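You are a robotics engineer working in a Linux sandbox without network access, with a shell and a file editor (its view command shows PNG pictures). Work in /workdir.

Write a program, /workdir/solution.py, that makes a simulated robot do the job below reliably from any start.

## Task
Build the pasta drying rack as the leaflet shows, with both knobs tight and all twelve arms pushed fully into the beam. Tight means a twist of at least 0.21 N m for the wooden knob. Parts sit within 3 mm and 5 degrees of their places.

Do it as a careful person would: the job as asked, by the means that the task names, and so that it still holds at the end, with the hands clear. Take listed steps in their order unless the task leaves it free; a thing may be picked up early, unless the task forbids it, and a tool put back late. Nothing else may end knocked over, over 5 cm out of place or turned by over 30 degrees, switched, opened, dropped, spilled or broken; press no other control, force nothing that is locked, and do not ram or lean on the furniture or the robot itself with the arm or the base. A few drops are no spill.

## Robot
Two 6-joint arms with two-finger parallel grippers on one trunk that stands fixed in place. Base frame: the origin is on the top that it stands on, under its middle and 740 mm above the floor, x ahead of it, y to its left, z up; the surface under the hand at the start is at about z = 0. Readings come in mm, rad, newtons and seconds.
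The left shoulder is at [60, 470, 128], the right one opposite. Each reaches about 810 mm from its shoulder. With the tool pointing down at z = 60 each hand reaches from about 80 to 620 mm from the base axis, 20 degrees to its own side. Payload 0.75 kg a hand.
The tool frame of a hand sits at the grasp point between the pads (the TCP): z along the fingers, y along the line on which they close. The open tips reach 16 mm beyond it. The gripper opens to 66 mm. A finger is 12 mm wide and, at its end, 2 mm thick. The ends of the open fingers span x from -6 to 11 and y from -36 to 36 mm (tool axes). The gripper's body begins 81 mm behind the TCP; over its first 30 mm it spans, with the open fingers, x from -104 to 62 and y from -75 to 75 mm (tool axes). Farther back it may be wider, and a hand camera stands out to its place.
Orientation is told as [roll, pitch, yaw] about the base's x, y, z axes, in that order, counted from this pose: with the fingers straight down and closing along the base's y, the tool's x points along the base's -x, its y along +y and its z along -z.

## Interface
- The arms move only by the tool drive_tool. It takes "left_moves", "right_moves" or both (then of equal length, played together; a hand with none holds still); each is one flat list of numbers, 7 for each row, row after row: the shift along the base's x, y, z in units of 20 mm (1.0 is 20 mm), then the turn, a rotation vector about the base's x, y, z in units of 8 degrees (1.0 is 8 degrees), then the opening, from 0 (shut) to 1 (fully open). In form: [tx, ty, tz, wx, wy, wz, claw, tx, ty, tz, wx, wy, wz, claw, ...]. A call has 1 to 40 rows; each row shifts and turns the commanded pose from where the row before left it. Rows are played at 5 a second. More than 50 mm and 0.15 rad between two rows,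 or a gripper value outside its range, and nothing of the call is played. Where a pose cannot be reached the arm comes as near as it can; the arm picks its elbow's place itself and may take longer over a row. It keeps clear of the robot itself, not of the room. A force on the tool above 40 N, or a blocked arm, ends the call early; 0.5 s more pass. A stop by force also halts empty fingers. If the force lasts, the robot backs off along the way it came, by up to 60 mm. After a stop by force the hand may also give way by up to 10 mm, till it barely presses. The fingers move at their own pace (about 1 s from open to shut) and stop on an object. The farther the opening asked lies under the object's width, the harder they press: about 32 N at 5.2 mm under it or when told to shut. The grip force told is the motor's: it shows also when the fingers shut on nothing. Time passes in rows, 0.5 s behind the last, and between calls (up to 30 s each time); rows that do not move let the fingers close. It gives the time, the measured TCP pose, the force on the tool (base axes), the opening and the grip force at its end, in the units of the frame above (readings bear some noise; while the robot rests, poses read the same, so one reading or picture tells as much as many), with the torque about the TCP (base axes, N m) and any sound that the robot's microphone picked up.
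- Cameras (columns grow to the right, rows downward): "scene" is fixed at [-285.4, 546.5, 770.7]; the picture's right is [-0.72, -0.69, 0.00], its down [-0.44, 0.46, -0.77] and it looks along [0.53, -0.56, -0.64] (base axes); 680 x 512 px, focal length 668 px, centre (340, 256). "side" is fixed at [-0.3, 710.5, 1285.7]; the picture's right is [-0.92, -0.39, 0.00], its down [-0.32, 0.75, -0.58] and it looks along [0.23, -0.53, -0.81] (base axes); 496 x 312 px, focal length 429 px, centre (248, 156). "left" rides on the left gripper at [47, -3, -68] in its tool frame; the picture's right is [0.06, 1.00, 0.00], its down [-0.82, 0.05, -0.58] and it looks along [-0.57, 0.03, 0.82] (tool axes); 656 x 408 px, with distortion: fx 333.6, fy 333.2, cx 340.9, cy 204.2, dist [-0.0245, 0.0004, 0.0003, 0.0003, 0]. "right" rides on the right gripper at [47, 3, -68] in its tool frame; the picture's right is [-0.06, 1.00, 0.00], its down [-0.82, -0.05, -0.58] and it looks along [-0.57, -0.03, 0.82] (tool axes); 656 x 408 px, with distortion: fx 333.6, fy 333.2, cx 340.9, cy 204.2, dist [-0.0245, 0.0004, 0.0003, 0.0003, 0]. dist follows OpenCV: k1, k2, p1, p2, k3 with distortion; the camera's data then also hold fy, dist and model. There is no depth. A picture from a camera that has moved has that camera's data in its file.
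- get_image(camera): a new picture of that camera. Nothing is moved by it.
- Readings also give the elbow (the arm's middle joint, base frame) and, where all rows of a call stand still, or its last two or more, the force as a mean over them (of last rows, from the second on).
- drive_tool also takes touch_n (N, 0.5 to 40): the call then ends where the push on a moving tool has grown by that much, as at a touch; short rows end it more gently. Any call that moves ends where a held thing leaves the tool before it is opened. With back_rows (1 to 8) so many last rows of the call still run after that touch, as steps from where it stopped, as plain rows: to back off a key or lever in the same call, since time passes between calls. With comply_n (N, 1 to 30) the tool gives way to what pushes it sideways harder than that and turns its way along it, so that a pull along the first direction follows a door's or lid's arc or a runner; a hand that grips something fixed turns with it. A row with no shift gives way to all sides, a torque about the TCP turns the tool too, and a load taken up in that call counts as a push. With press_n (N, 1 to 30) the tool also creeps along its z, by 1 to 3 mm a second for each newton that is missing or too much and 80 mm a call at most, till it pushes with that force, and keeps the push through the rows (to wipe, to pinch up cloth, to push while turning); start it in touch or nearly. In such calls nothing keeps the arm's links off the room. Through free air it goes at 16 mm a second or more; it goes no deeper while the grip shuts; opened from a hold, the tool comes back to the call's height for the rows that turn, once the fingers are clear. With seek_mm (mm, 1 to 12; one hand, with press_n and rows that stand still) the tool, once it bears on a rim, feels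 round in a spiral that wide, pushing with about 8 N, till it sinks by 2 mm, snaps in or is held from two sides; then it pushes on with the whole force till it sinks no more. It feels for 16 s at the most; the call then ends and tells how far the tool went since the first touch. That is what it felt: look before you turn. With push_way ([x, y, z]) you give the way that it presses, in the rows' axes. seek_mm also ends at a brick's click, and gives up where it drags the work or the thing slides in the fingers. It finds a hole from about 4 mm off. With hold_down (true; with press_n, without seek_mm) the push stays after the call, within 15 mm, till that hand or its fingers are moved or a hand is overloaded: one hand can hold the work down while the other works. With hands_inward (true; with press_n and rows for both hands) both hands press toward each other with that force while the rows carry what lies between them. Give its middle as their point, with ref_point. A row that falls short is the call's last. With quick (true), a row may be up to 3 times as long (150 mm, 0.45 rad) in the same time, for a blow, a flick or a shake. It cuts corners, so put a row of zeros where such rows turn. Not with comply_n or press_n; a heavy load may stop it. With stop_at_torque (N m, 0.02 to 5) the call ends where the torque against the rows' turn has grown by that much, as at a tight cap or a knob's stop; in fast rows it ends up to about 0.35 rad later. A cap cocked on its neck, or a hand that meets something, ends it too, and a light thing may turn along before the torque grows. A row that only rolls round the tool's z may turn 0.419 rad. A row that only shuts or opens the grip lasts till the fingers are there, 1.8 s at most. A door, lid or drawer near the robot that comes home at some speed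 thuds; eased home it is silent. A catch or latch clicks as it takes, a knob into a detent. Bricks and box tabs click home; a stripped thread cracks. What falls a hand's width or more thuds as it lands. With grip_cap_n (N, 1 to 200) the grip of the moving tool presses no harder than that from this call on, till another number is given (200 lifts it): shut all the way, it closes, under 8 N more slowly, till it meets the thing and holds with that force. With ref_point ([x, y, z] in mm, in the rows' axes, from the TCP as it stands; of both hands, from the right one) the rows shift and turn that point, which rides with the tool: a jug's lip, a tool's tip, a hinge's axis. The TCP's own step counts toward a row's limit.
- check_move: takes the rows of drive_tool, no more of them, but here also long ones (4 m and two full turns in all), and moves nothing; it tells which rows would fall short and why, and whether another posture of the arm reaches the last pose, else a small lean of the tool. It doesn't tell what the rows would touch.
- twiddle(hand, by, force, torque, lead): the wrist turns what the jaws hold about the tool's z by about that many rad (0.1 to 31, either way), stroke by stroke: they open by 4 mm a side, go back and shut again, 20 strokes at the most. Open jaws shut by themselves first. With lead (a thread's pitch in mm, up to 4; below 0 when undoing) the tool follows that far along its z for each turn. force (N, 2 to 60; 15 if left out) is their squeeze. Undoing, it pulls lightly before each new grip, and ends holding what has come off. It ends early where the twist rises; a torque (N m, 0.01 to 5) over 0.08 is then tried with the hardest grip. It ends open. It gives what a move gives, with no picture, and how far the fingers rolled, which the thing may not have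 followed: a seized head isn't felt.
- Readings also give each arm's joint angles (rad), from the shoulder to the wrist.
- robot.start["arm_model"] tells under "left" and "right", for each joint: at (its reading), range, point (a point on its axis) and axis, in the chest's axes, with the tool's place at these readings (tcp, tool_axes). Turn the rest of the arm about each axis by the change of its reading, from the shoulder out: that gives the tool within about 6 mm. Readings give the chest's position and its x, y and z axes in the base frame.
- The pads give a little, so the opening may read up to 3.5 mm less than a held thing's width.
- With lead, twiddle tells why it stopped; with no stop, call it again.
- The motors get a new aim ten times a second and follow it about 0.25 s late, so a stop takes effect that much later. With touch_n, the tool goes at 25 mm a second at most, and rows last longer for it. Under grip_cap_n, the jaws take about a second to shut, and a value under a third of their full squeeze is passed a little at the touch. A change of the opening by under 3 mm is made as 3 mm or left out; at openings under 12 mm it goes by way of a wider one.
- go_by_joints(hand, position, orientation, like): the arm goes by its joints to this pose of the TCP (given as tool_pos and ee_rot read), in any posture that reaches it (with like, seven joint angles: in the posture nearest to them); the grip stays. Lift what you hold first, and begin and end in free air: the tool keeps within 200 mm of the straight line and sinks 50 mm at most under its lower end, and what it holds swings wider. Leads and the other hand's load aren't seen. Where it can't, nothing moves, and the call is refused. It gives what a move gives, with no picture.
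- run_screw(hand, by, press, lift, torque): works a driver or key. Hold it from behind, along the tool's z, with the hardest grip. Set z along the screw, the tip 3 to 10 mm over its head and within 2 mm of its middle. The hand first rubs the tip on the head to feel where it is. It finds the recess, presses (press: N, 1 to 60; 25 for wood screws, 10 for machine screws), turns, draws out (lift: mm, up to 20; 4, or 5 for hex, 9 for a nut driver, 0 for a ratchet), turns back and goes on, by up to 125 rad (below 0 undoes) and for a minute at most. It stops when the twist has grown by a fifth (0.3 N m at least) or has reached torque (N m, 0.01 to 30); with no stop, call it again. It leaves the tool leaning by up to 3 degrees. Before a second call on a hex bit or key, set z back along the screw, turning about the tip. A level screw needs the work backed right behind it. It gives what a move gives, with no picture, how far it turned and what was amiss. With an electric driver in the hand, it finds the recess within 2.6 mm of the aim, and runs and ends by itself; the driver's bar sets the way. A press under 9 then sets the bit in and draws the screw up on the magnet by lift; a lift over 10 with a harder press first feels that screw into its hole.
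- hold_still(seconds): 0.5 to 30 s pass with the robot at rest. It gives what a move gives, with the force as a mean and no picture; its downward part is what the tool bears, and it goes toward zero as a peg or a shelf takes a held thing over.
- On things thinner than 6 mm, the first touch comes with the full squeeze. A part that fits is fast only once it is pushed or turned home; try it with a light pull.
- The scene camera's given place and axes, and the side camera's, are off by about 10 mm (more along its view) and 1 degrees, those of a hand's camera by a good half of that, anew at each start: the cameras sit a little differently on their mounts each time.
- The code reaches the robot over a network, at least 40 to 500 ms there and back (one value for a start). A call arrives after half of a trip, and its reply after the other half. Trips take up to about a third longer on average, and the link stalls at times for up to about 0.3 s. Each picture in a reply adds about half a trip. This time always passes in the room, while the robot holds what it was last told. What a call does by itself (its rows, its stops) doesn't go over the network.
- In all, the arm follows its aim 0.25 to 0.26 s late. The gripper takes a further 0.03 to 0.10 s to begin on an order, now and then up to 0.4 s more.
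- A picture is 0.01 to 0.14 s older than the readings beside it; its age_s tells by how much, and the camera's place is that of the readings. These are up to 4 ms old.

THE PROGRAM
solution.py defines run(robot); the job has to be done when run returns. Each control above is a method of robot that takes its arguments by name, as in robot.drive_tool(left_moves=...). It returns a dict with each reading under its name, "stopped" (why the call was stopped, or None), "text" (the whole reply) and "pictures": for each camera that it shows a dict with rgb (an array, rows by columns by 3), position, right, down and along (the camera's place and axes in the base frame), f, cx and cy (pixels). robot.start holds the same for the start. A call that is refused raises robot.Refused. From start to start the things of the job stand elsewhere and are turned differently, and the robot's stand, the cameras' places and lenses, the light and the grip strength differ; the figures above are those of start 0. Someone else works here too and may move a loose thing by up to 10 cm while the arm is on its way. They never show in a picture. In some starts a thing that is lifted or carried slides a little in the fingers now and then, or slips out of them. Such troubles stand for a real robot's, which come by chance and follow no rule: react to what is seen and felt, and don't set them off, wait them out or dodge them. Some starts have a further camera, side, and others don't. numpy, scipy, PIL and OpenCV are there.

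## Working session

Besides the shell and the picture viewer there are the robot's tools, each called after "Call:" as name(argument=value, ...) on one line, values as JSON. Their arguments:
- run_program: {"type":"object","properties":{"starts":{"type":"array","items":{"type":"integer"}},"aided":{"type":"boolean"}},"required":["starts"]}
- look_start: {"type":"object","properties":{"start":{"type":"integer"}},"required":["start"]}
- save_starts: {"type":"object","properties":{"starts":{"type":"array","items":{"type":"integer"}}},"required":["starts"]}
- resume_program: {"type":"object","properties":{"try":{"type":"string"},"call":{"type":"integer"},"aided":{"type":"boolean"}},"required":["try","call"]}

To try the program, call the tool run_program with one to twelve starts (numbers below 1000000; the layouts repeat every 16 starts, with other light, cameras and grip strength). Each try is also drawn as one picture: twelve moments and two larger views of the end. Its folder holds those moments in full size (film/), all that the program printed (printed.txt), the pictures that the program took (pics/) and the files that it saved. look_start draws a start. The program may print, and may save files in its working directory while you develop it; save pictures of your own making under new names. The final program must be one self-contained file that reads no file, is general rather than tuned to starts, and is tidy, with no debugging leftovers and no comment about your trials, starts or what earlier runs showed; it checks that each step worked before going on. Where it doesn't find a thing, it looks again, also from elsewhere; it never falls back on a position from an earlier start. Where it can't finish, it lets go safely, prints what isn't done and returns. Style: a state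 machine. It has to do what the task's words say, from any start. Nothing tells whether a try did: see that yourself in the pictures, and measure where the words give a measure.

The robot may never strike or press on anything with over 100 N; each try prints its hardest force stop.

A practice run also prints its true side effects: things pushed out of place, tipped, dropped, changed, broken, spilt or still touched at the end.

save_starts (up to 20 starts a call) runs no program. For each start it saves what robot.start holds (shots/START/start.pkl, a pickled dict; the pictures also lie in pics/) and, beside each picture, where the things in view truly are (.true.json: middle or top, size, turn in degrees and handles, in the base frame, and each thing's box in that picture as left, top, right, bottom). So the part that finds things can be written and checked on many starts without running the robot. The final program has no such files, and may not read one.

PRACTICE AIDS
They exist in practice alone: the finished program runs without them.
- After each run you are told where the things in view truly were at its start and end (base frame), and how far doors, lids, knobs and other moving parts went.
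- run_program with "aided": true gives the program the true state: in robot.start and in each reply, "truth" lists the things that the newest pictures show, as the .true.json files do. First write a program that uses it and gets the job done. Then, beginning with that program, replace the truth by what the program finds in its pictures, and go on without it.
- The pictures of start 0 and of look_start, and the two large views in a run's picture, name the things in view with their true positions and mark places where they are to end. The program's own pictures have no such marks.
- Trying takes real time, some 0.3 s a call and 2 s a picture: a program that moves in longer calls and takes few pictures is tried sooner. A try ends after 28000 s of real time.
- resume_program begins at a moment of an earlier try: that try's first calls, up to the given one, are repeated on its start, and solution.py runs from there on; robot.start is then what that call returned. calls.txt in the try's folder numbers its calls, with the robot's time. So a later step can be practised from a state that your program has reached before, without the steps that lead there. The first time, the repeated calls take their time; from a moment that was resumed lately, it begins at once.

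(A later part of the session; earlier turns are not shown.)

```bash
cd /workdir && cat src/k_skills.py
```

```text
from j_plan import *  # dev


# ---------------------------------------------------------------- taking, laying down and fitting parts

PLAY = {'foot': spread(0.25, 0.2), 'post': spread(0.2, 0.6), 'beam': spread((2, 2, 0.3), 0.6), 'knob': spread(0.5, 1),
        'arm': spread(0.3, (0.3, 0.4, 1.8))}   # of a part in its seat, at the face that has entered
TIGHT = 0.21    # N m
STROKE = 2.7    # rad that the wrist turns to either side
FREE_RUN = 37   # rad that a knob surely turns before it meets the beam


class Skills(Body):
    """What the hands can do with a part."""

    def rest(self, hand):
        """Takes an arm out of the other's way."""
        goal = np.array([0.25 if hand.side > 0 else 0.1, -0.45, 1.75, 0, 1.6, 0])
        if travel(hand.q, goal) > 80:
            self.go(hand, goal)

    def look(self, hand, doubted=None):
        """Takes in all that the hand's camera shows. A held part may have slid, and the doubted one may have moved.

        Gives for each part whether it is there, or None where the picture can't tell."""
        room, sight = self.room, self.photograph(hand.name)
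        loads = [each.load for each in room.hands if each.load is not None]
        root = room.base if doubted is not None and doubted.seat else doubted
        near = [part for part in room.parts if part not in loads + [doubted] and norm(part.place - hand.camera.place) < 330]
        riding = [part for part in near if root is room.base and (part is root or part.parent is not None)]
        found = sight.follow_all([part for part in near if part not in riding])
        if doubted is not None:
            found[doubted] = sight.follow(doubted, (root, flat(root.world, 5, 3)))
        found.update(sight.follow_all(riding))
        for load in loads:
            found[load] = sight.follow(load, (load, turned(spread((5, 0.2, 3), (0.3, 5, 0.3)), load.T[:3, :3])))
        return found

    def confirm(self, hand, part):
        if not self.look(hand, part)[part]:
            self.room.forget(part)
            raise Trouble(f'the {part.kind} is not where it was')

    def clasp(self, hand, part, grasp):
        """Closes the fingers on a part."""
        width, near = WIDTHS[part.kind], grasp @ shift(z=-30)
        hand.opening = OPEN
        self.go(hand, hand.posture(part.world @ grasp @ shift(z=-STANDOFF)))
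        self.confirm(hand, part)
        hand.opening = width + 18
        self.glide(hand, part.world @ near)
        self.settle(hand, part.world @ near, 3.0)
        self.confirm(hand, part)
        self.glide(hand, part.world @ grasp @ shift(z=-2), 0.25)
        self.settle(hand, part.world @ grasp, 1.5)
        self.squeeze(hand, part)

    def holds(self, hand, part):
        return -5 < hand.gap - WIDTHS[part.kind] < 3

    def squeeze(self, hand, part):
        self.grip(hand, 0)
        if not self.holds(hand, part):
            raise Trouble(f'the fingers did not close on the {part.kind}')

    def draw_back(self, hand):
        """Takes the fingers off whatever they are near."""
        if self.room.obstacles(fixtures=False).distance(*hand.balls(hand.q[None], hand.gap)) < 12:
            self.grip(hand, min(hand.gap + 14, OPEN) if hand.opening == 0 else hand.opening)
            self.glide(hand, hand.tool.world @ shift(z=-45), 0.25)

    def take(self, plan):
        hand, part = plan.hand, plan.part
        self.clasp(hand, part, plan.grasp)
        off = between(plan.grasp, inv(part.world) @ hand.tool.world) * [1, 0, 1, 0, 1, 0]
        T, hand.origin = inv(plan.grasp @ step(off)), part.world
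        self.belief.reset(part, T, turned(spread((1, 0.3, 1), (0.5, 1, 0.5)), T[:3, :3]), hand.tool)
        hand.load = part
        self.glide(hand, shift(z=60) @ hand.tool.world)

    def drag(self, plan):
        """Slides the rack over the table by one of its posts, till its base is at the plan's goal."""
        hand, post, base = plan.hand, plan.part, self.room.base
        self.clasp(hand, post, plan.grasp)
        held = inv(base.world) @ hand.tool.world
        for _ in range(30):
            miss = between(base.world, plan.goal) * [1, 1, 0, 0, 0, 1]
            length = np.hypot(norm(miss[:2]), 110 * miss[5])
            note('  drag', six(miss), six(between(base.world @ held, hand.tool.world)))  # dev
            if length < 7:
                break
            hand.course = hand.q
            self.press(hand, base.world @ step(miss * min(1, 20 / length)) @ held, 3 * base.world[:3, :3] @ miss[:3] / length,
                       speed=0.25)
            moved = between(base.world @ shift(*held[:3, 3]), hand.tool.world @ pose(held[:3, :3].T)) * [1, 1, 0, 0, 0, 1]
            base.T = base.T @ shift(*held[:3, 3]) @ step(moved) @ shift(*-held[:3, 3])
            self.belief.loosen(base, flat(base.T, 2, 2))
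            self.look(hand, base)
        self.ease(hand)
        self.grip(hand, OPEN)
        self.glide(hand, hand.tool.world @ shift(z=-STANDOFF))
        self.belief.loosen(base, flat(base.T, 2, 2))
        self.look(hand, base)

    def lay_down(self, hand, spot):
        part = hand.load
        self.go(hand, hand.posture(shift(z=55) @ spot @ inv(part.T)))
        self.look(hand)
        self.glide(hand, shift(z=10) @ spot @ inv(part.T))
        self.settle(hand, shift(z=1) @ spot @ inv(part.T), 2.0, tries=3)
        self.grip(hand, WIDTHS[part.kind] + 18)
        off = between(shift(*spot[:3, 3]), part.world @ pose(spot[:3, :3].T)) * [1, 1, 0, 0, 0, 1]
        T = shift(*spot[:3, 3]) @ step(off) @ pose(spot[:3, :3])
        self.belief.reset(part, T, flat(T, 2, 1.5) + FIT_NOISE)
        hand.load = None
        self.glide(hand, hand.tool.world @ shift(z=-STANDOFF))
        self.look(hand, part)

    def unsettle(self):
        """The rack has been touched: it may have slid a little, and what stands on its base may have swayed."""
        base, (beam,), posts = self.room.base, self.room.all('beam'), self.room.all('post')
        self.belief.loosen(base, flat(base.T, 0.7, 0.3))
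        for post in posts:
            if post.parent is base:
                self.belief.loosen(post, about(shift(-100), spread(0.05, 0.5)))
        if any(post.parent is beam for post in posts):
            self.belief.loosen(beam, about(shift(z=-BEAM_Z), spread((0.4, 0.3, 0.6), (0.9, 0.15, 0.6))))
        elif beam.parent is base:
            self.belief.loosen(beam, spread((1.5, 1.5, 0.1), (0.3, 0.1, 0.8)))
        for arm in self.room.all('arm'):
            if arm.parent is beam:
                self.belief.loosen(arm, about(shift(-66), spread((0.2, 0.01, 0.01), (0.01, 0.05, 0.7))))

    def clamp(self):
        """With both knobs tight, the posts and the beam sway as one."""
        beam, = self.room.all('beam')
        for post in self.room.all('post'):
            self.belief.reset(post, inv(beam.seat.T) @ post.seat.T, about(shift(100), spread((0.1, 0.4, 0.4), (1.5, 0.2, 0.2))), beam)

    def watch(self, entry):
        """Makes sure that the load is still held and that the rack is where it was."""
        views = [self.look(hand, entry.holder) for hand in entry.eyes[::-1]]
        note('  seen', six(entry.offset()))  # dev
        for part in (entry.part, entry.holder):
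            seen = [view.get(part) for view in views]
            if False in seen and True not in seen:
                raise Trouble(f'the {part.kind} is not where it should be')
        if not self.holds(entry.hand, entry.part):
            raise Trouble(f'the {entry.part.kind} has slipped from the fingers')

    def bear(self, entry, place, tilt=(0, 0, 0), force=(0, 0, 0), speed=0.12):
        self.press(entry.hand, entry.tool(place, tilt), entry.push(force), entry.point, speed)
        note('  bear', np.round(place, 1), tilt, force, six(entry.offset()))  # dev

    def face_sidelong(self, hand, point, distance, swerve=0.0, **options):
        way = rz(swerve) @ unit((point - hand.stand.place) * [1, 1, 0]) - 0.5 * EZ
        hand.opening = OPEN
        return self.face(hand, point, distance, way=way, **options)

    def hover(self, entry):
        """Brings the held part before its seat, and the other hand to where it sees that from the side."""
        hand, helper = entry.hand, self.room.other(entry.hand)
        self.go(hand, hand.posture(entry.hover))
        postures = [hand.posture(entry.tool(*each[:2])) for each in entry.steps]
        point, distance = (entry.mouth[:3, 3] + 20 * EZ, 230) if entry.part.kind == 'arm' else (entry.mouth[:3, 3], 160)
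        if self.face_sidelong(helper, point, distance, beside=postures):
            entry.eyes.append(helper)
        self.watch(entry)

    def enter(self, entry):
        """Leads the held part into the mouth of its seat. Backs out and gives False if it doesn't go in."""
        hand, (place, tilt, _) = entry.hand, entry.steps[0]
        self.glide(hand, entry.tool(place, tilt), 0.3)
        self.watch(entry)
        self.settle(hand, entry.tool(place, tilt), 1.5, entry.point, tries=2)
        entry.untouched = entry.mouth
        for each in entry.steps[1:]:
            self.bear(entry, *each)
            if abs(each[1][1]) < 1 and entry.offset()[2] < -4.5:
                break
        self.unsettle()
        self.watch(entry)
        offset = entry.offset()
        note('ENTER', entry.part.kind, six(offset))  # dev
        entered = offset[2] < -1.5 and norm(offset[:2]) < 4 and norm(offset[3:5]) < 4 * DEG
        if entered and (entry.part.kind != 'arm' or self.slide_in(entry)):
            return True
        self.bear(entry, (*entry.offset()[:2], place[2] + 3 + entry.yielded), speed=0.12)
        self.unsettle()
        self.watch(entry)
        return False

    def slide_home(self, entry):
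        """Pushes the held part on to the bottom of its seat, harder where it sticks."""
        force, offset = 1.0, entry.offset()
        while force <= 5:
            self.bear(entry, (*offset[:2], max(offset[2] - 4, -entry.depth - 1)), force=(0, 0, -force), speed=0.15)
            before, offset = offset, entry.offset()
            if offset[2] < -entry.depth - 4 or norm(offset[:2]) > 5:
                break
            if before[2] - offset[2] < 1.5:
                force += 4
        note('SHORT', entry.offset()[2] + entry.depth)  # dev

    def slide_in(self, entry):
        """Slides a held arm on to the bottom of its hole, and gives whether it is deep enough to be let go.

        Where it binds the rack gives way, and then it is jiggled."""
        depth, bound = -entry.offset()[2], False
        for _ in range(9):
            z = max(entry.yielded - 3, 0) - min(depth + 5, entry.depth + 2)
            way = [(-1.5, 0, z), (0, 1.5, z), (1, 0, z), (0, -1.5, z)] * int(bound) + [(-0.3, 0, z)]
            self.move(entry.hand, [entry.hand.posture(entry.tool(place)) for place in way], 0.12, entry.push(-EZ), entry.point)
            self.unsettle()
            self.watch(entry)
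            gain, depth = -entry.offset()[2] - depth, -entry.offset()[2]
            note('  slide', bound, 'yielded %.1f depth %.1f' % (-between(entry.untouched, entry.mouth)[2], depth))  # dev
            if depth < 1 or depth > entry.depth - (0.3 if gain > 1 else 4 if bound else 2):
                break
            bound = gain < 2.5
        return depth > entry.depth / 2

    def screw(self, hand, seat, free):
        """Turns a gripped knob down its stud, stroke by stroke, till it is tight. It runs free for `free` rad."""
        borne = []
        for _ in range(14):
            self.ease(hand, force=-3 * EZ)
            quick = min(free, STROKE - hand.q[5])
            if quick > 0:
                self.roll(hand, quick)
                free -= quick
            borne.append(self.tighten(hand))
            note('TWIST', np.array(borne))  # dev
            if max(borne) > TIGHT * (1.3 if np.sum(np.array(borne) > 0.8 * TIGHT) < 3 else 1.03):
                seat.tight = True
                return
            self.ease(hand, force=-EZ)
            self.grip(hand, WIDTHS['knob'] + 16)
            self.belief.reset(seat.part, seat.T @ shift(z=free / 5), spread((0.7, 0.7, 3), 1), self.room.all('beam')[0])
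            hand.load = None
            self.roll(hand, -STROKE - hand.q[5])
            self.regrip(hand, seat)
        raise Trouble('the knob does not get tight')

    def regrip(self, hand, seat):
        beam, = self.room.all('beam')
        self.unsettle()
        self.look(hand, beam)
        self.settle(hand, pose(frame(-EZ, hand.tool.world[:3, 1]), apply(beam.world @ seat.T, 9 * EZ)), 1.2, tries=3)
        self.squeeze(hand, seat.part)

    def screw_on(self, hand, seat):
        """Takes up a knob that is only part way down its stud, and tightens it."""
        posture = hand.posture(pose(ry(np.pi), seat.part.place + 36 * EZ))
        posture[5], hand.opening = -STROKE, WIDTHS['knob'] + 16
        self.go(hand, posture)
        self.regrip(hand, seat)
        self.screw(hand, seat, 0)
        self.let_go(hand, seat)

    def tighten(self, hand):
        """Ends a stroke in small steps, till the knob is well tight or the fingers slip. Gives the greatest twist."""
        most, twist, tries = 0.0, 0.0, 14
        while hand.q[5] < STROKE - 0.1 and most < 1.35 * TIGHT and twist > most - 0.12 and tries:
            snug = twist > 0.55 * TIGHT
            self.roll(hand, 0.035 if snug else 0.22, 0.02 if snug else 0.12)
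            twist, tries = hand.twist, tries - snug
            most = max(most, twist)
            note('  twist %.2f %.2f' % (hand.twist, hand.torque[2]))  # dev
        return most

    def let_go(self, hand, seat):
        """Leaves a part to its holder and draws the hand back."""
        self.ease(hand)
        self.grip(hand, WIDTHS[seat.kind] + 14)
        self.expect(seat)
        hand.load = None
        self.glide(hand, hand.tool.world @ shift(z=-24 if seat.kind == 'knob' else -40))

    def expect(self, seat, short=0.0, doubt=0.0):
        """Takes a part to be about so many mm short of the bottom of its seat."""
        way = np.concatenate([seat.T[:3, :3].T @ seat.way, np.zeros(3)])
        covariance = PLAY[seat.kind] + doubt ** 2 * (np.outer(way, way) + spread(0.1, 0.05 if seat.kind == 'arm' else 0.4))
        self.belief.reset(seat.part, shift(*-short * seat.way) @ seat.rest, about(seat.face, covariance),
                          self.room.all(seat.holder)[0])

    def gauge(self, seat):
        """How many mm the cameras show a part to be short of the bottom of its seat, or None if it isn't there."""
        part, holder = seat.part, self.room.all(seat.holder)[0]
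        for turn, swerve in enumerate((0, 0.5, -0.5, 0.2)):
            self.expect(seat, turn // 2 * 0.4 * seat.depth, 4)
            if seat.kind == 'arm':
                hand = seat.hand
                self.rest(self.room.other(hand))
                hand.opening = OPEN
                self.face(hand, part.place, 190, way=ry(swerve) @ -EZ)
            else:
                hand = seat.hand if turn % 2 else self.room.other(seat.hand)
                if turn:
                    self.rest(self.room.other(hand))
                self.face_sidelong(hand, (part.world @ seat.face)[:3, 3] + 15 * EZ, 160, swerve)
            self.unsettle()
            seen = self.look(hand, holder).get(part)
            off = between(seat.rest @ seat.face, part.T @ seat.face)
            way = seat.T[:3, :3].T @ seat.way
            doubt = np.sqrt(way @ self.belief.predict(holder, part)[1][:3, :3] @ way)
            note('CHECK', part.kind, seen, six(off), 'short %.1f +- %.1f' % (-off[:3] @ way, doubt))  # dev
            if seen and doubt < 1.2:
                return -off[:3] @ way + 50 * max(norm(np.cross(way, off[3:])) - 2 * DEG, 0) * (seat.kind != 'arm')
        return None

    def poke(self, plan, seat):
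        """Pushes a part on to the bottom of its seat: from above, or gently from the side."""
        hand, holder, sideways = plan.hand, self.room.all(seat.holder)[0], seat.kind == 'arm'
        way = holder.world[:3, :3] @ seat.way
        back = 8 + max((seat.rest[:3, 3] - seat.part.T[:3, 3]) @ seat.way, 0) if sideways else 22

        def tool(behind, above=0):
            return shift(*(above * EZ - behind * way)) @ holder.world @ seat.rest @ plan.grasp

        clear = 25 if sideways else 20 + STUD * (seat.kind == 'post')
        self.go(hand, hand.posture(tool(back, clear)))
        self.look(hand, holder)
        self.grip(hand, 3 if sideways else 14)
        self.settle(hand, tool(back, 0 if sideways else clear - 20), 1.5, tries=3)
        self.press(hand, tool(-8 if sideways else 0), (1.5 if sideways else 12) * way, FINGER_SPOTS[sideways], 0.08)
        self.press(hand, tool(back), speed=0.05 if sideways else 0.2)
        self.glide(hand, tool(back, clear))
```

Call:
run_program(starts=[16,17,18,19,20,21,22,23,24,25,26,27])

```text
start 16: the program ran to its end; ended at 911 s after 465 calls; force stops 0; side effects: none; picture: runs/038_start16/film.png
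truly, at the start (base frame, mm): rack base middle [322.0, -143.0, 15.0], turned 87.0 degrees; cross foot middle [303.0, 68.0, 15.0], turned -2.0 degrees; rack post middle [274.0, -33.0, 15.0], turned -79.0 degrees; cross foot middle [272.0, -328.0, 15.0], turned -5.0 degrees; rack post middle [293.0, -223.0, 15.0], turned -88.0 degrees; rack beam middle [328.0, 127.0, 13.0], turned -90.0 degrees; drying arm middle [228.0, 276.0, 19.0], turned -95.0 degrees; drying arm middle [267.0, 272.0, 19.0], turned -95.0 degrees; drying arm middle [307.0, 269.0, 19.0], turned -95.0 degrees; drying arm middle [347.0, 265.0, 19.0], turned -95.0 degrees; drying arm middle [387.0, 262.0, 19.0], turned -95.0 degrees; drying arm middle [427.0, 259.0, 19.0], turned -95.0 degrees; drying arm middle [266.0, -515.0, 19.0], turned -96.0 degrees; drying arm middle [306.0, -519.0, 19.0], turned -96.0 degrees; drying arm middle [346.0, -523.0, 19.0], turned -96.0 degrees; drying arm middle [386.0, -527.0, 19.0], turned -96.0 degrees
truly, at the end (base frame, mm): rack base middle [229.0, -80.0, 15.0], turned 98.0 degrees; cross foot middle [126.0, -95.0, 15.0], turned -82.0 degrees; rack post middle [184.0, -86.0, 139.0], turned -82.0 degrees; cross foot middle [334.0, -66.0, 15.0], turned 98.0 degrees; rack post middle [275.0, -74.0, 139.0], turned 8.0 degrees; rack beam middle [230.0, -81.0, 243.0], turned -82.0 degrees; drying arm middle [228.0, 276.0, 19.0], turned -95.0 degrees; drying arm middle [267.0, 272.0, 19.0], turned -95.0 degrees; drying arm middle [307.0, 269.0, 19.0], turned -95.0 degrees; drying arm middle [347.0, 265.0, 19.0], turned -95.0 degrees; drying arm middle [387.0, 262.0, 19.0], turned -95.0 degrees; drying arm middle [427.0, 259.0, 19.0], turned -95.0 degrees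; drying arm middle [266.0, -515.0, 19.0], turned -96.0 degrees; drying arm middle [306.0, -519.0, 19.0], turned -96.0 degrees; drying arm middle [346.0, -523.0, 19.0], turned -96.0 degrees; drying arm middle [386.0, -527.0, 19.0], turned -96.0 degrees
Given up, since the knob is not where it was. Not fitted: 2 x knob, 12 x arm.
[(4, 'no free way for the right arm'), (5, 'the fingers did not close on the knob'), (5, 'the knob is not in its seat')] mends 1
calls 465 real 973 s, cpu 65 s

start 17: the program ran to its end; ended at 1565 s after 968 calls; force stops 0; side effects: none; picture: runs/038_start17/film.png
truly, at the start (base frame, mm): rack base middle [335.0, -86.0, 15.0], turned -89.0 degrees; cross foot middle [145.0, -4.0, 15.0], turned -90.0 degrees; rack post middle [326.0, 20.0, 15.0], turned -101.0 degrees; cross foot middle [326.0, -317.0, 15.0], turned -8.0 degrees; rack post middle [301.0, -182.0, 15.0], turned -85.0 degrees; rack beam middle [371.0, 123.0, 13.0], turned -92.0 degrees; drying arm middle [221.0, 281.0, 19.0], turned -93.0 degrees; drying arm middle [261.0, 279.0, 19.0], turned -93.0 degrees; drying arm middle [301.0, 277.0, 19.0], turned -93.0 degrees; drying arm middle [340.0, 275.0, 19.0], turned -93.0 degrees; drying arm middle [380.0, 273.0, 19.0], turned -93.0 degrees; drying arm middle [420.0, 271.0, 19.0], turned -93.0 degrees; drying arm middle [228.0, -506.0, 19.0], turned -95.0 degrees; drying arm middle [267.0, -510.0, 19.0], turned -95.0 degrees; drying arm middle [307.0, -514.0, 19.0], turned -95.0 degrees; drying arm middle [347.0, -518.0, 19.0], turned -95.0 degrees
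truly, at the end (base frame, mm): rack base middle [229.0, -86.0, 15.0], turned -86.0 degrees; cross foot middle [124.0, -93.0, 15.0], turned -86.0 degrees; rack post middle [183.0, -87.0, 139.0], turned -86.0 degrees; cross foot middle [334.0, -79.0, 15.0], turned -86.0 degrees; rack post middle [274.0, -81.0, 139.0], turned 4.0 degrees; rack beam middle [229.0, -83.0, 243.0], turned -86.0 degrees; drying arm middle [292.0, -1.0, 238.0], turned 94.0 degrees; drying arm middle [245.0, -5.0, 238.0], turned 95.0 degrees; drying arm middle [337.0, 3.0, 238.0], turned 94.0 degrees; drying arm middle [199.0, -8.0, 238.0], turned 95.0 degrees; drying arm middle [153.0, -12.0, 238.0], turned 95.0 degrees; drying arm middle [108.0, -15.0, 238.0], turned 94.0 degrees; drying arm middle [228.0, -506.0, 19.0], turned -95.0 degrees; drying arm middle [267.0, -510.0, 19.0], turned -95.0 degrees; drying arm middle [307.0, -514.0, 19.0], turned -95.0 degrees; drying arm middle [347.0, -518.0, 19.0], turned -95.0 degrees
Given up, since the arm does not go home. Not fitted: 6 x arm.
[(12, 'no hand can take the arm'), (12, 'a part is nowhere to be seen: arm'), (13, 'no hand can push the arm home'), (13, 'no hand can push the arm home')] mends 8
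calls 968 real 2087 s, cpu 113 s

start 18: the program ran to its end; ended at 1983 s after 1285 calls; force stops 0; side effects: none; picture: runs/038_start18/film.png
truly, at the start (base frame, mm): rack base middle [344.0, -158.0, 15.0], turned 100.0 degrees; cross foot middle [104.0, -86.0, 15.0], turned 11.0 degrees; rack post middle [365.0, -57.0, 15.0], turned -90.0 degrees; cross foot middle [420.0, -339.0, 15.0], turned 14.0 degrees; rack post middle [276.0, -260.0, 15.0], turned -93.0 degrees; rack beam middle [382.0, 79.0, 13.0], turned -91.0 degrees; drying arm middle [280.0, 230.0, 19.0], turned -100.0 degrees; drying arm middle [319.0, 223.0, 19.0], turned -100.0 degrees; drying arm middle [359.0, 216.0, 19.0], turned -100.0 degrees; drying arm middle [398.0, 210.0, 19.0], turned -100.0 degrees; drying arm middle [438.0, 203.0, 19.0], turned -100.0 degrees; drying arm middle [477.0, 196.0, 19.0], turned -100.0 degrees; drying arm middle [252.0, -587.0, 19.0], turned -87.0 degrees; drying arm middle [292.0, -585.0, 19.0], turned -87.0 degrees; drying arm middle [332.0, -583.0, 19.0], turned -87.0 degrees; drying arm middle [372.0, -581.0, 19.0], turned -87.0 degrees
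truly, at the end (base frame, mm): rack base middle [236.0, -89.0, 15.0], turned 95.0 degrees; cross foot middle [341.0, -79.0, 15.0], turned -85.0 degrees; rack post middle [281.0, -85.0, 139.0], turned 5.0 degrees; cross foot middle [132.0, -99.0, 15.0], turned 95.0 degrees; rack post middle [190.0, -93.0, 139.0], turned -85.0 degrees; rack beam middle [236.0, -89.0, 243.0], turned -84.0 degrees; drying arm middle [341.0, 0.0, 239.0], turned -82.0 degrees; drying arm middle [293.0, -5.0, 239.0], turned -80.0 degrees; drying arm middle [159.0, -20.0, 239.0], turned -83.0 degrees; drying arm middle [113.0, -25.0, 239.0], turned -84.0 degrees; drying arm middle [205.0, -14.0, 239.0], turned -84.0 degrees; drying arm middle [250.0, -10.0, 239.0], turned -83.0 degrees; drying arm middle [357.0, -153.0, 239.0], turned 94.0 degrees; drying arm middle [314.0, -158.0, 239.0], turned 97.0 degrees; drying arm middle [267.0, -163.0, 239.0], turned 96.0 degrees; drying arm middle [222.0, -168.0, 239.0], turned 96.0 degrees
The rack is built.
[(4, 'no free way for the right arm'), (17, 'a part is nowhere to be seen: arm'), (18, 'stopped in row 15 (right hand): the held thing lef')] mends 9
calls 1285 real 2584 s, cpu 169 s

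start 19: the program ran to its end; ended at 2001 s after 1343 calls; force stops 0; side effects: none; picture: runs/038_start19/film.png
truly, at the start (base frame, mm): rack base middle [288.0, -143.0, 15.0], turned -83.0 degrees; cross foot middle [117.0, 91.0, 15.0], turned 86.0 degrees; rack post middle [314.0, 33.0, 15.0], turned -95.0 degrees; cross foot middle [298.0, -363.0, 15.0], turned 3.0 degrees; rack post middle [303.0, -261.0, 15.0], turned -84.0 degrees; rack beam middle [333.0, 116.0, 13.0], turned -93.0 degrees; drying arm middle [297.0, 268.0, 19.0], turned -96.0 degrees; drying arm middle [337.0, 264.0, 19.0], turned -96.0 degrees; drying arm middle [376.0, 259.0, 19.0], turned -96.0 degrees; drying arm middle [416.0, 255.0, 19.0], turned -96.0 degrees; drying arm middle [456.0, 251.0, 19.0], turned -96.0 degrees; drying arm middle [496.0, 246.0, 19.0], turned -96.0 degrees; drying arm middle [294.0, -519.0, 19.0], turned -74.0 degrees; drying arm middle [332.0, -508.0, 19.0], turned -74.0 degrees; drying arm middle [371.0, -496.0, 19.0], turned -74.0 degrees; drying arm middle [409.0, -485.0, 19.0], turned -74.0 degrees
truly, at the end (base frame, mm): rack base middle [234.0, -90.0, 15.0], turned -86.0 degrees; cross foot middle [129.0, -98.0, 15.0], turned 94.0 degrees; rack post middle [188.0, -93.0, 139.0], turned -176.0 degrees; cross foot middle [339.0, -82.0, 15.0], turned 94.0 degrees; rack post middle [279.0, -86.0, 139.0], turned 4.0 degrees; rack beam middle [234.0, -90.0, 243.0], turned 95.0 degrees; drying arm middle [113.0, -23.0, 239.0], turned 95.0 degrees; drying arm middle [250.0, -11.0, 239.0], turned 95.0 degrees; drying arm middle [205.0, -15.0, 239.0], turned 95.0 degrees; drying arm middle [159.0, -19.0, 239.0], turned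 95.0 degrees; drying arm middle [295.0, -6.0, 239.0], turned 95.0 degrees; drying arm middle [339.0, -3.0, 239.0], turned 97.0 degrees; drying arm middle [356.0, -156.0, 239.0], turned 95.0 degrees; drying arm middle [310.0, -160.0, 239.0], turned 95.0 degrees; drying arm middle [264.0, -165.0, 239.0], turned 95.0 degrees; drying arm middle [218.0, -169.0, 239.0], turned 95.0 degrees
The rack is built.
[(1, 'the foot does not go in'), (6, 'the fingers did not close on the knob'), (6, 'stopped in row 7 (right hand): the arm was blocked')] mends 2
calls 1343 real 2790 s, cpu 162 s

start 20: the program ran to its end; ended at 1890 s after 1096 calls; force stops 0; side effects: none; picture: runs/038_start20/film.png
truly, at the start (base frame, mm): rack base middle [386.0, -146.0, 15.0], turned -91.0 degrees; cross foot middle [216.0, -222.0, 15.0], turned 88.0 degrees; rack post middle [316.0, -27.0, 15.0], turned -90.0 degrees; cross foot middle [389.0, -346.0, 15.0], turned 32.0 degrees; rack post middle [382.0, -234.0, 15.0], turned -87.0 degrees; rack beam middle [221.0, 88.0, 13.0], turned -108.0 degrees; drying arm middle [298.0, 244.0, 19.0], turned -90.0 degrees; drying arm middle [338.0, 244.0, 19.0], turned -90.0 degrees; drying arm middle [378.0, 244.0, 19.0], turned -90.0 degrees; drying arm middle [418.0, 244.0, 19.0], turned -90.0 degrees; drying arm middle [458.0, 244.0, 19.0], turned -90.0 degrees; drying arm middle [498.0, 244.0, 19.0], turned -90.0 degrees; drying arm middle [254.0, -571.0, 19.0], turned -77.0 degrees; drying arm middle [293.0, -562.0, 19.0], turned -77.0 degrees; drying arm middle [332.0, -553.0, 19.0], turned -77.0 degrees; drying arm middle [371.0, -544.0, 19.0], turned -77.0 degrees
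truly, at the end (base frame, mm): rack base middle [239.0, -84.0, 15.0], turned -84.0 degrees; cross foot middle [135.0, -95.0, 15.0], turned 96.0 degrees; rack post middle [193.0, -89.0, 139.0], turned -84.0 degrees; cross foot middle [344.0, -74.0, 15.0], turned -84.0 degrees; rack post middle [284.0, -79.0, 139.0], turned 6.0 degrees; rack beam middle [239.0, -84.0, 243.0], turned 97.0 degrees; drying arm middle [253.0, -5.0, 239.0], turned 97.0 degrees; drying arm middle [208.0, -10.0, 239.0], turned -84.0 degrees; drying arm middle [163.0, -15.0, 239.0], turned -84.0 degrees; drying arm middle [117.0, -21.0, 239.0], turned -84.0 degrees; drying arm middle [299.0, 1.0, 239.0], turned 97.0 degrees; drying arm middle [345.0, 6.0, 239.0], turned 96.0 degrees; drying arm middle [364.0, -147.0, 239.0], turned 98.0 degrees; drying arm middle [318.0, -153.0, 239.0], turned 97.0 degrees; drying arm middle [271.0, -158.0, 239.0], turned 96.0 degrees; drying arm middle [226.0, -163.0, 239.0], turned 97.0 degrees
The rack is built.
[(4, 'no free way for the right arm')] mends 1
calls 1096 real 2581 s, cpu 132 s

start 21: the program ran to its end; ended at 2514 s after 1524 calls; force stops 0; side effects: none; picture: runs/038_start21/film.png
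truly, at the start (base frame, mm): rack base middle [253.0, -182.0, 15.0], turned 87.0 degrees; cross foot middle [137.0, -57.0, 15.0], turned -178.0 degrees; rack post middle [366.0, -66.0, 15.0], turned -95.0 degrees; cross foot middle [296.0, -375.0, 15.0], turned 173.0 degrees; rack post middle [315.0, -305.0, 15.0], turned -85.0 degrees; rack beam middle [371.0, 89.0, 13.0], turned -96.0 degrees; drying arm middle [287.0, 218.0, 19.0], turned -91.0 degrees; drying arm middle [327.0, 218.0, 19.0], turned -91.0 degrees; drying arm middle [367.0, 217.0, 19.0], turned -91.0 degrees; drying arm middle [407.0, 216.0, 19.0], turned -91.0 degrees; drying arm middle [447.0, 215.0, 19.0], turned -91.0 degrees; drying arm middle [487.0, 214.0, 19.0], turned -91.0 degrees; drying arm middle [274.0, -533.0, 19.0], turned -91.0 degrees; drying arm middle [314.0, -534.0, 19.0], turned -91.0 degrees; drying arm middle [354.0, -535.0, 19.0], turned -91.0 degrees; drying arm middle [394.0, -536.0, 19.0], turned -91.0 degrees
truly, at the end (base frame, mm): rack base middle [303.0, -133.0, 15.0], turned 115.0 degrees; cross foot middle [398.0, -88.0, 15.0], turned -66.0 degrees; rack post middle [262.0, -152.0, 139.0], turned -65.0 degrees; cross foot middle [208.0, -177.0, 15.0], turned -65.0 degrees; rack post middle [345.0, -114.0, 139.0], turned 25.0 degrees; rack beam middle [304.0, -133.0, 243.0], turned 115.0 degrees; drying arm middle [373.0, -16.0, 239.0], turned -63.0 degrees; drying arm middle [333.0, -34.0, 239.0], turned -65.0 degrees; drying arm middle [292.0, -54.0, 239.0], turned -65.0 degrees; drying arm middle [251.0, -73.0, 239.0], turned -66.0 degrees; drying arm middle [209.0, -93.0, 239.0], turned -66.0 degrees; drying arm middle [170.0, -110.0, 239.0], turned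 -68.0 degrees; drying arm middle [234.0, -252.0, 239.0], turned 116.0 degrees; drying arm middle [441.0, -155.0, 239.0], turned 115.0 degrees; drying arm middle [315.0, -213.0, 239.0], turned 115.0 degrees; drying arm middle [275.0, -233.0, 239.0], turned 116.0 degrees
The rack is built.
[(6, 'a part is nowhere to be seen: knob'), (6, 'the fingers did not close on the knob'), (7, 'stopped in row 15 (left hand): the held thing left'), (7, 'the arm does not go home'), (18, 'a part is nowhere to be seen: arm')] mends 22
calls 1524 real 3190 s, cpu 189 s

start 22: the program ran to its end; ended at 2024 s after 1274 calls; force stops 0; side effects: none; picture: runs/038_start22/film.png
truly, at the start (base frame, mm): rack base middle [363.0, -162.0, 15.0], turned -82.0 degrees; cross foot middle [583.0, 211.0, 15.0], turned 84.0 degrees; rack post middle [314.0, -27.0, 15.0], turned -109.0 degrees; cross foot middle [398.0, -340.0, 15.0], turned -177.0 degrees; rack post middle [317.0, -272.0, 15.0], turned -93.0 degrees; rack beam middle [128.0, 134.0, 13.0], turned -174.0 degrees; drying arm middle [282.0, 164.0, 19.0], turned -84.0 degrees; drying arm middle [322.0, 168.0, 19.0], turned -84.0 degrees; drying arm middle [362.0, 172.0, 19.0], turned -84.0 degrees; drying arm middle [402.0, 176.0, 19.0], turned -84.0 degrees; drying arm middle [441.0, 180.0, 19.0], turned -84.0 degrees; drying arm middle [481.0, 184.0, 19.0], turned -84.0 degrees; drying arm middle [345.0, -502.0, 19.0], turned -99.0 degrees; drying arm middle [385.0, -508.0, 19.0], turned -99.0 degrees; drying arm middle [425.0, -514.0, 19.0], turned -99.0 degrees; drying arm middle [464.0, -520.0, 19.0], turned -99.0 degrees
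truly, at the end (base frame, mm): rack base middle [228.0, -89.0, 15.0], turned -83.0 degrees; cross foot middle [125.0, -102.0, 15.0], turned 97.0 degrees; rack post middle [274.0, -83.0, 139.0], turned 7.0 degrees; cross foot middle [333.0, -76.0, 15.0], turned 97.0 degrees; rack post middle [183.0, -95.0, 139.0], turned -83.0 degrees; rack beam middle [229.0, -90.0, 243.0], turned 98.0 degrees; drying arm middle [332.0, 3.0, 239.0], turned -82.0 degrees; drying arm middle [286.0, -3.0, 239.0], turned -82.0 degrees; drying arm middle [240.0, -10.0, 239.0], turned -82.0 degrees; drying arm middle [196.0, -16.0, 239.0], turned -82.0 degrees; drying arm middle [104.0, -29.0, 239.0], turned -82.0 degrees; drying arm middle [149.0, -23.0, 239.0], turned -82.0 degrees; drying arm middle [355.0, -149.0, 239.0], turned 100.0 degrees; drying arm middle [308.0, -156.0, 239.0], turned 98.0 degrees; drying arm middle [168.0, -176.0, 239.0], turned 96.0 degrees; drying arm middle [125.0, -182.0, 239.0], turned 97.0 degrees
The rack is built.
[(1, 'the post is not where it was'), (4, 'no free way for the right arm'), (13, 'no hand can push the arm home'), (13, 'no hand can push the arm home')] mends 5
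calls 1274 real 2702 s, cpu 165 s

start 23: the program ran to its end; ended at 450 s after 246 calls; force stops 0; side effects: none; picture: runs/038_start23/film.png
truly, at the start (base frame, mm): rack base middle [299.0, -156.0, 15.0], turned -107.0 degrees; cross foot middle [132.0, 234.0, 15.0], turned -123.0 degrees; rack post middle [379.0, -46.0, 15.0], turned -88.0 degrees; cross foot middle [222.0, -358.0, 15.0], turned 178.0 degrees; rack post middle [340.0, -268.0, 15.0], turned -87.0 degrees; rack beam middle [624.0, 205.0, 13.0], turned -5.0 degrees; drying arm middle [257.0, 189.0, 19.0], turned -92.0 degrees; drying arm middle [297.0, 187.0, 19.0], turned -92.0 degrees; drying arm middle [337.0, 186.0, 19.0], turned -92.0 degrees; drying arm middle [377.0, 184.0, 19.0], turned -92.0 degrees; drying arm middle [417.0, 182.0, 19.0], turned -92.0 degrees; drying arm middle [457.0, 181.0, 19.0], turned -92.0 degrees; drying arm middle [231.0, -476.0, 19.0], turned -111.0 degrees; drying arm middle [268.0, -491.0, 19.0], turned -111.0 degrees; drying arm middle [305.0, -505.0, 19.0], turned -111.0 degrees; drying arm middle [343.0, -519.0, 19.0], turned -111.0 degrees
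truly, at the end (base frame, mm): rack base middle [236.0, -86.0, 15.0], turned -86.0 degrees; cross foot middle [132.0, -95.0, 15.0], turned 94.0 degrees; rack post middle [282.0, -83.0, 139.0], turned 4.0 degrees; cross foot middle [341.0, -78.0, 15.0], turned -86.0 degrees; rack post middle [190.0, -90.0, 139.0], turned -175.0 degrees; rack beam middle [624.0, 205.0, 13.0], turned -5.0 degrees; drying arm middle [257.0, 189.0, 19.0], turned -92.0 degrees; drying arm middle [297.0, 187.0, 19.0], turned -92.0 degrees; drying arm middle [337.0, 186.0, 19.0], turned -92.0 degrees; drying arm middle [377.0, 184.0, 19.0], turned -92.0 degrees; drying arm middle [417.0, 182.0, 19.0], turned -92.0 degrees; drying arm middle [457.0, 181.0, 19.0], turned -92.0 degrees; drying arm middle [231.0, -476.0, 19.0], turned -111.0 degrees; drying arm middle [268.0, -491.0, 19.0], turned -111.0 degrees; drying arm middle [305.0, -505.0, 19.0], turned -111.0 degrees; drying arm middle [343.0, -519.0, 19.0], turned -111.0 degrees
Given up, since no hand can take the beam. Not fitted: 1 x beam, 2 x knob, 12 x arm.
[(4, 'no hand can take the beam'), (4, 'no hand can take the beam')] mends 0
calls 246 real 525 s, cpu 54 s

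start 24: the program ran to its end; ended at 350 s after 181 calls; force stops 0; side effects: none; picture: runs/038_start24/film.png
truly, at the start (base frame, mm): rack base middle [202.0, -143.0, 15.0], turned -98.0 degrees; cross foot middle [399.0, -144.0, 15.0], turned -109.0 degrees; rack post middle [329.0, -2.0, 15.0], turned -90.0 degrees; cross foot middle [381.0, -386.0, 15.0], turned -22.0 degrees; rack post middle [315.0, -271.0, 15.0], turned -89.0 degrees; rack beam middle [287.0, 67.0, 13.0], turned 97.0 degrees; drying arm middle [169.0, 235.0, 19.0], turned -85.0 degrees; drying arm middle [209.0, 238.0, 19.0], turned -85.0 degrees; drying arm middle [249.0, 241.0, 19.0], turned -85.0 degrees; drying arm middle [288.0, 245.0, 19.0], turned -85.0 degrees; drying arm middle [328.0, 248.0, 19.0], turned -85.0 degrees; drying arm middle [368.0, 252.0, 19.0], turned -85.0 degrees; drying arm middle [202.0, -530.0, 19.0], turned -94.0 degrees; drying arm middle [242.0, -533.0, 19.0], turned -94.0 degrees; drying arm middle [282.0, -535.0, 19.0], turned -94.0 degrees; drying arm middle [322.0, -538.0, 19.0], turned -94.0 degrees
truly, at the end (base frame, mm): rack base middle [206.0, -143.0, 15.0], turned -99.0 degrees; cross foot middle [102.0, -127.0, 15.0], turned -99.0 degrees; rack post middle [251.0, -150.0, 139.0], turned 171.0 degrees; cross foot middle [310.0, -159.0, 15.0], turned 81.0 degrees; rack post middle [315.0, -271.0, 15.0], turned -89.0 degrees; rack beam middle [287.0, 67.0, 13.0], turned 97.0 degrees; drying arm middle [169.0, 235.0, 19.0], turned -85.0 degrees; drying arm middle [209.0, 238.0, 19.0], turned -85.0 degrees; drying arm middle [249.0, 241.0, 19.0], turned -85.0 degrees; drying arm middle [288.0, 245.0, 19.0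], turned -85.0 degrees; drying arm middle [328.0, 248.0, 19.0], turned -85.0 degrees; drying arm middle [368.0, 252.0, 19.0], turned -85.0 degrees; drying arm middle [202.0, -530.0, 19.0], turned -94.0 degrees; drying arm middle [242.0, -533.0, 19.0], turned -94.0 degrees; drying arm middle [282.0, -535.0, 19.0], turned -94.0 degrees; drying arm middle [322.0, -538.0, 19.0], turned -94.0 degrees
Given up, since no hand can take the post. Not fitted: 1 x post, 1 x beam, 2 x knob, 12 x arm.
[(3, 'no hand can take the post'), (3, 'no hand can take the post')] mends 0
calls 181 real 399 s, cpu 36 s

start 25: the program ran to its end; ended at 2043 s after 1279 calls; force stops 2, the hardest at 50 N; side effects: none; picture: runs/038_start25/film.png
truly, at the start (base frame, mm): rack base middle [375.0, -184.0, 15.0], turned -85.0 degrees; cross foot middle [346.0, 25.0, 15.0], turned -4.0 degrees; rack post middle [362.0, -63.0, 15.0], turned -84.0 degrees; cross foot middle [291.0, -345.0, 15.0], turned 177.0 degrees; rack post middle [341.0, -280.0, 15.0], turned -85.0 degrees; rack beam middle [149.0, 96.0, 13.0], turned -164.0 degrees; drying arm middle [312.0, 236.0, 19.0], turned -85.0 degrees; drying arm middle [352.0, 240.0, 19.0], turned -85.0 degrees; drying arm middle [392.0, 243.0, 19.0], turned -85.0 degrees; drying arm middle [432.0, 246.0, 19.0], turned -85.0 degrees; drying arm middle [472.0, 250.0, 19.0], turned -85.0 degrees; drying arm middle [512.0, 253.0, 19.0], turned -85.0 degrees; drying arm middle [284.0, -479.0, 19.0], turned -119.0 degrees; drying arm middle [319.0, -499.0, 19.0], turned -119.0 degrees; drying arm middle [354.0, -518.0, 19.0], turned -119.0 degrees; drying arm middle [390.0, -537.0, 19.0], turned -119.0 degrees
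truly, at the end (base frame, mm): rack base middle [242.0, -87.0, 15.0], turned -82.0 degrees; cross foot middle [138.0, -102.0, 15.0], turned -82.0 degrees; rack post middle [196.0, -94.0, 139.0], turned 98.0 degrees; cross foot middle [346.0, -73.0, 15.0], turned 98.0 degrees; rack post middle [287.0, -81.0, 139.0], turned 8.0 degrees; rack beam middle [242.0, -88.0, 243.0], turned 98.0 degrees; drying arm middle [254.0, -8.0, 239.0], turned 98.0 degrees; drying arm middle [209.0, -15.0, 239.0], turned -82.0 degrees; drying arm middle [163.0, -22.0, 239.0], turned -82.0 degrees; drying arm middle [117.0, -28.0, 239.0], turned -82.0 degrees; drying arm middle [299.0, -2.0, 239.0], turned 98.0 degrees; drying arm middle [344.0, 5.0, 239.0], turned 99.0 degrees; drying arm middle [368.0, -148.0, 239.0], turned -81.0 degrees; drying arm middle [278.0, -161.0, 239.0], turned 100.0 degrees; drying arm middle [230.0, -168.0, 239.0], turned 98.0 degrees; drying arm middle [186.0, -174.0, 239.0], turned 99.0 degrees
The rack is built.
[(3, 'the post is not where it should be'), (17, 'the arm is not where it was'), (17, 'a part is nowhere to be seen: arm'), (18, 'stopped in row 1 (right hand): the force on the to'), (18, 'stopped in row 1 (right hand): the force on the to')] mends 2
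calls 1279 real 2678 s, cpu 158 s

start 26: the program ran to its end; ended at 77 s after 29 calls; force stops 0; side effects: none; picture: runs/038_start26/film.png
truly, at the start (base frame, mm): rack base middle [388.0, -146.0, 15.0], turned -83.0 degrees; cross foot middle [149.0, -191.0, 15.0], turned -101.0 degrees; rack post middle [379.0, -52.0, 15.0], turned -90.0 degrees; cross foot middle [333.0, -445.0, 15.0], turned 8.0 degrees; rack post middle [377.0, -314.0, 15.0], turned -87.0 degrees; rack beam middle [263.0, 28.0, 13.0], turned -97.0 degrees; drying arm middle [362.0, 179.0, 19.0], turned -73.0 degrees; drying arm middle [400.0, 190.0, 19.0], turned -73.0 degrees; drying arm middle [439.0, 202.0, 19.0], turned -73.0 degrees; drying arm middle [477.0, 214.0, 19.0], turned -73.0 degrees; drying arm middle [515.0, 226.0, 19.0], turned -73.0 degrees; drying arm middle [553.0, 237.0, 19.0], turned -73.0 degrees; drying arm middle [197.0, -568.0, 19.0], turned -94.0 degrees; drying arm middle [236.0, -570.0, 19.0], turned -94.0 degrees; drying arm middle [276.0, -573.0, 19.0], turned -94.0 degrees; drying arm middle [316.0, -576.0, 19.0], turned -94.0 degrees
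truly, at the end (base frame, mm): rack base middle [388.0, -146.0, 15.0], turned -83.0 degrees; cross foot middle [149.0, -191.0, 15.0], turned -101.0 degrees; rack post middle [379.0, -52.0, 15.0], turned -90.0 degrees; cross foot middle [333.0, -445.0, 15.0], turned 8.0 degrees; rack post middle [377.0, -314.0, 15.0], turned -87.0 degrees; rack beam middle [263.0, 28.0, 13.0], turned -97.0 degrees; drying arm middle [362.0, 179.0, 19.0], turned -73.0 degrees; drying arm middle [400.0, 190.0, 19.0], turned -73.0 degrees; drying arm middle [439.0, 202.0, 19.0], turned -73.0 degrees; drying arm middle [477.0, 214.0, 19.0], turned -73.0 degrees; drying arm middle [515.0, 226.0, 19.0], turned -73.0 degrees; drying arm middle [553.0, 237.0, 19.0], turned -73.0 degrees; drying arm middle [197.0, -568.0, 19.0], turned -94.0 degrees; drying arm middle [236.0, -570.0, 19.0], turned -94.0 degrees; drying arm middle [276.0, -573.0, 19.0], turned -94.0 degrees; drying arm middle [316.0, -576.0, 19.0], turned -94.0 degrees
[(0, 'a part is nowhere to be seen: beam')] mends 0
^
  File "solution.py", line 2380, in main
    try: job.run()
         ~~~~~~~^^
  File "solution.py", line 2060, in run
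    self.state = getattr(self, self.state)()
                 ~~~~~~~~~~~~~~~~~~~~~~~~~^^
  File "solution.py", line 2279, in recover
    self.find_rack(self.room.hands[1 - len(self.seat.troubles) // 2 % 2])
    ~~~~~~~~~~~~~~^^^^^^^^^^^^^^^^^^^^^^^^^^^^^^^^^^^^^^^^^^^^^^^^^^^^^^^
  File "solution.py", line 2119, in find_rack
    self.unsettle()
    ~~~~~~~~~~~~~^^
  File "solution.py", line 1830, in unsettle
    base, (beam,), posts = self.room.base, self.room.all('beam'), self.room.all('post')
          ^^^^^^^
ValueError: not enough values to unpack (expected 1, got 0)

calls 29 real 98 s, cpu 15 s

start 27: the program ran to its end; ended at 1130 s after 561 calls; force stops 4, the hardest at 42 N; side effects: none; picture: runs/038_start27/film.png
truly, at the start (base frame, mm): rack base middle [385.0, -155.0, 15.0], turned -99.0 degrees; cross foot middle [404.0, 1.0, 15.0], turned 5.0 degrees; rack post middle [402.0, -58.0, 15.0], turned -89.0 degrees; cross foot middle [378.0, -393.0, 15.0], turned 178.0 degrees; rack post middle [346.0, -297.0, 15.0], turned -94.0 degrees; rack beam middle [374.0, 71.0, 13.0], turned -95.0 degrees; drying arm middle [356.0, 202.0, 19.0], turned -76.0 degrees; drying arm middle [394.0, 211.0, 19.0], turned -76.0 degrees; drying arm middle [433.0, 221.0, 19.0], turned -76.0 degrees; drying arm middle [472.0, 230.0, 19.0], turned -76.0 degrees; drying arm middle [511.0, 240.0, 19.0], turned -76.0 degrees; drying arm middle [550.0, 249.0, 19.0], turned -76.0 degrees; drying arm middle [225.0, -559.0, 19.0], turned -73.0 degrees; drying arm middle [263.0, -547.0, 19.0], turned -73.0 degrees; drying arm middle [302.0, -535.0, 19.0], turned -73.0 degrees; drying arm middle [340.0, -523.0, 19.0], turned -73.0 degrees
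truly, at the end (base frame, mm): rack base middle [235.0, -82.0, 15.0], turned -83.0 degrees; cross foot middle [131.0, -95.0, 15.0], turned -83.0 degrees; rack post middle [190.0, -88.0, 139.0], turned -83.0 degrees; cross foot middle [340.0, -70.0, 15.0], turned -83.0 degrees; rack post middle [281.0, -77.0, 139.0], turned 6.0 degrees; rack beam middle [236.0, -82.0, 243.0], turned -83.0 degrees; drying arm middle [356.0, 202.0, 19.0], turned -76.0 degrees; drying arm middle [394.0, 211.0, 19.0], turned -76.0 degrees; drying arm middle [433.0, 221.0, 19.0], turned -76.0 degrees; drying arm middle [472.0, 230.0, 19.0], turned -76.0 degrees; drying arm middle [511.0, 240.0, 19.0], turned -76.0 degrees; drying arm middle [550.0, 249.0, 19.0], turned -76.0 degrees; drying arm middle [225.0, -559.0, 19.0], turned -73.0 degrees; drying arm middle [263.0, -547.0, 19.0], turned -73.0 degrees; drying arm middle [302.0, -535.0, 19.0], turned -73.0 degrees; drying arm middle [340.0, -523.0, 19.0], turned -73.0 degrees
Given up, since no hand can take the knob. Not fitted: 1 x knob, 12 x arm.
[(4, 'no free way for the right arm'), (4, 'stopped in row 4 (right hand): the force on the to'), (6, 'no hand can take the knob'), (6, 'no hand can take the knob')] mends 1
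calls 561 real 1201 s, cpu 72 s
```

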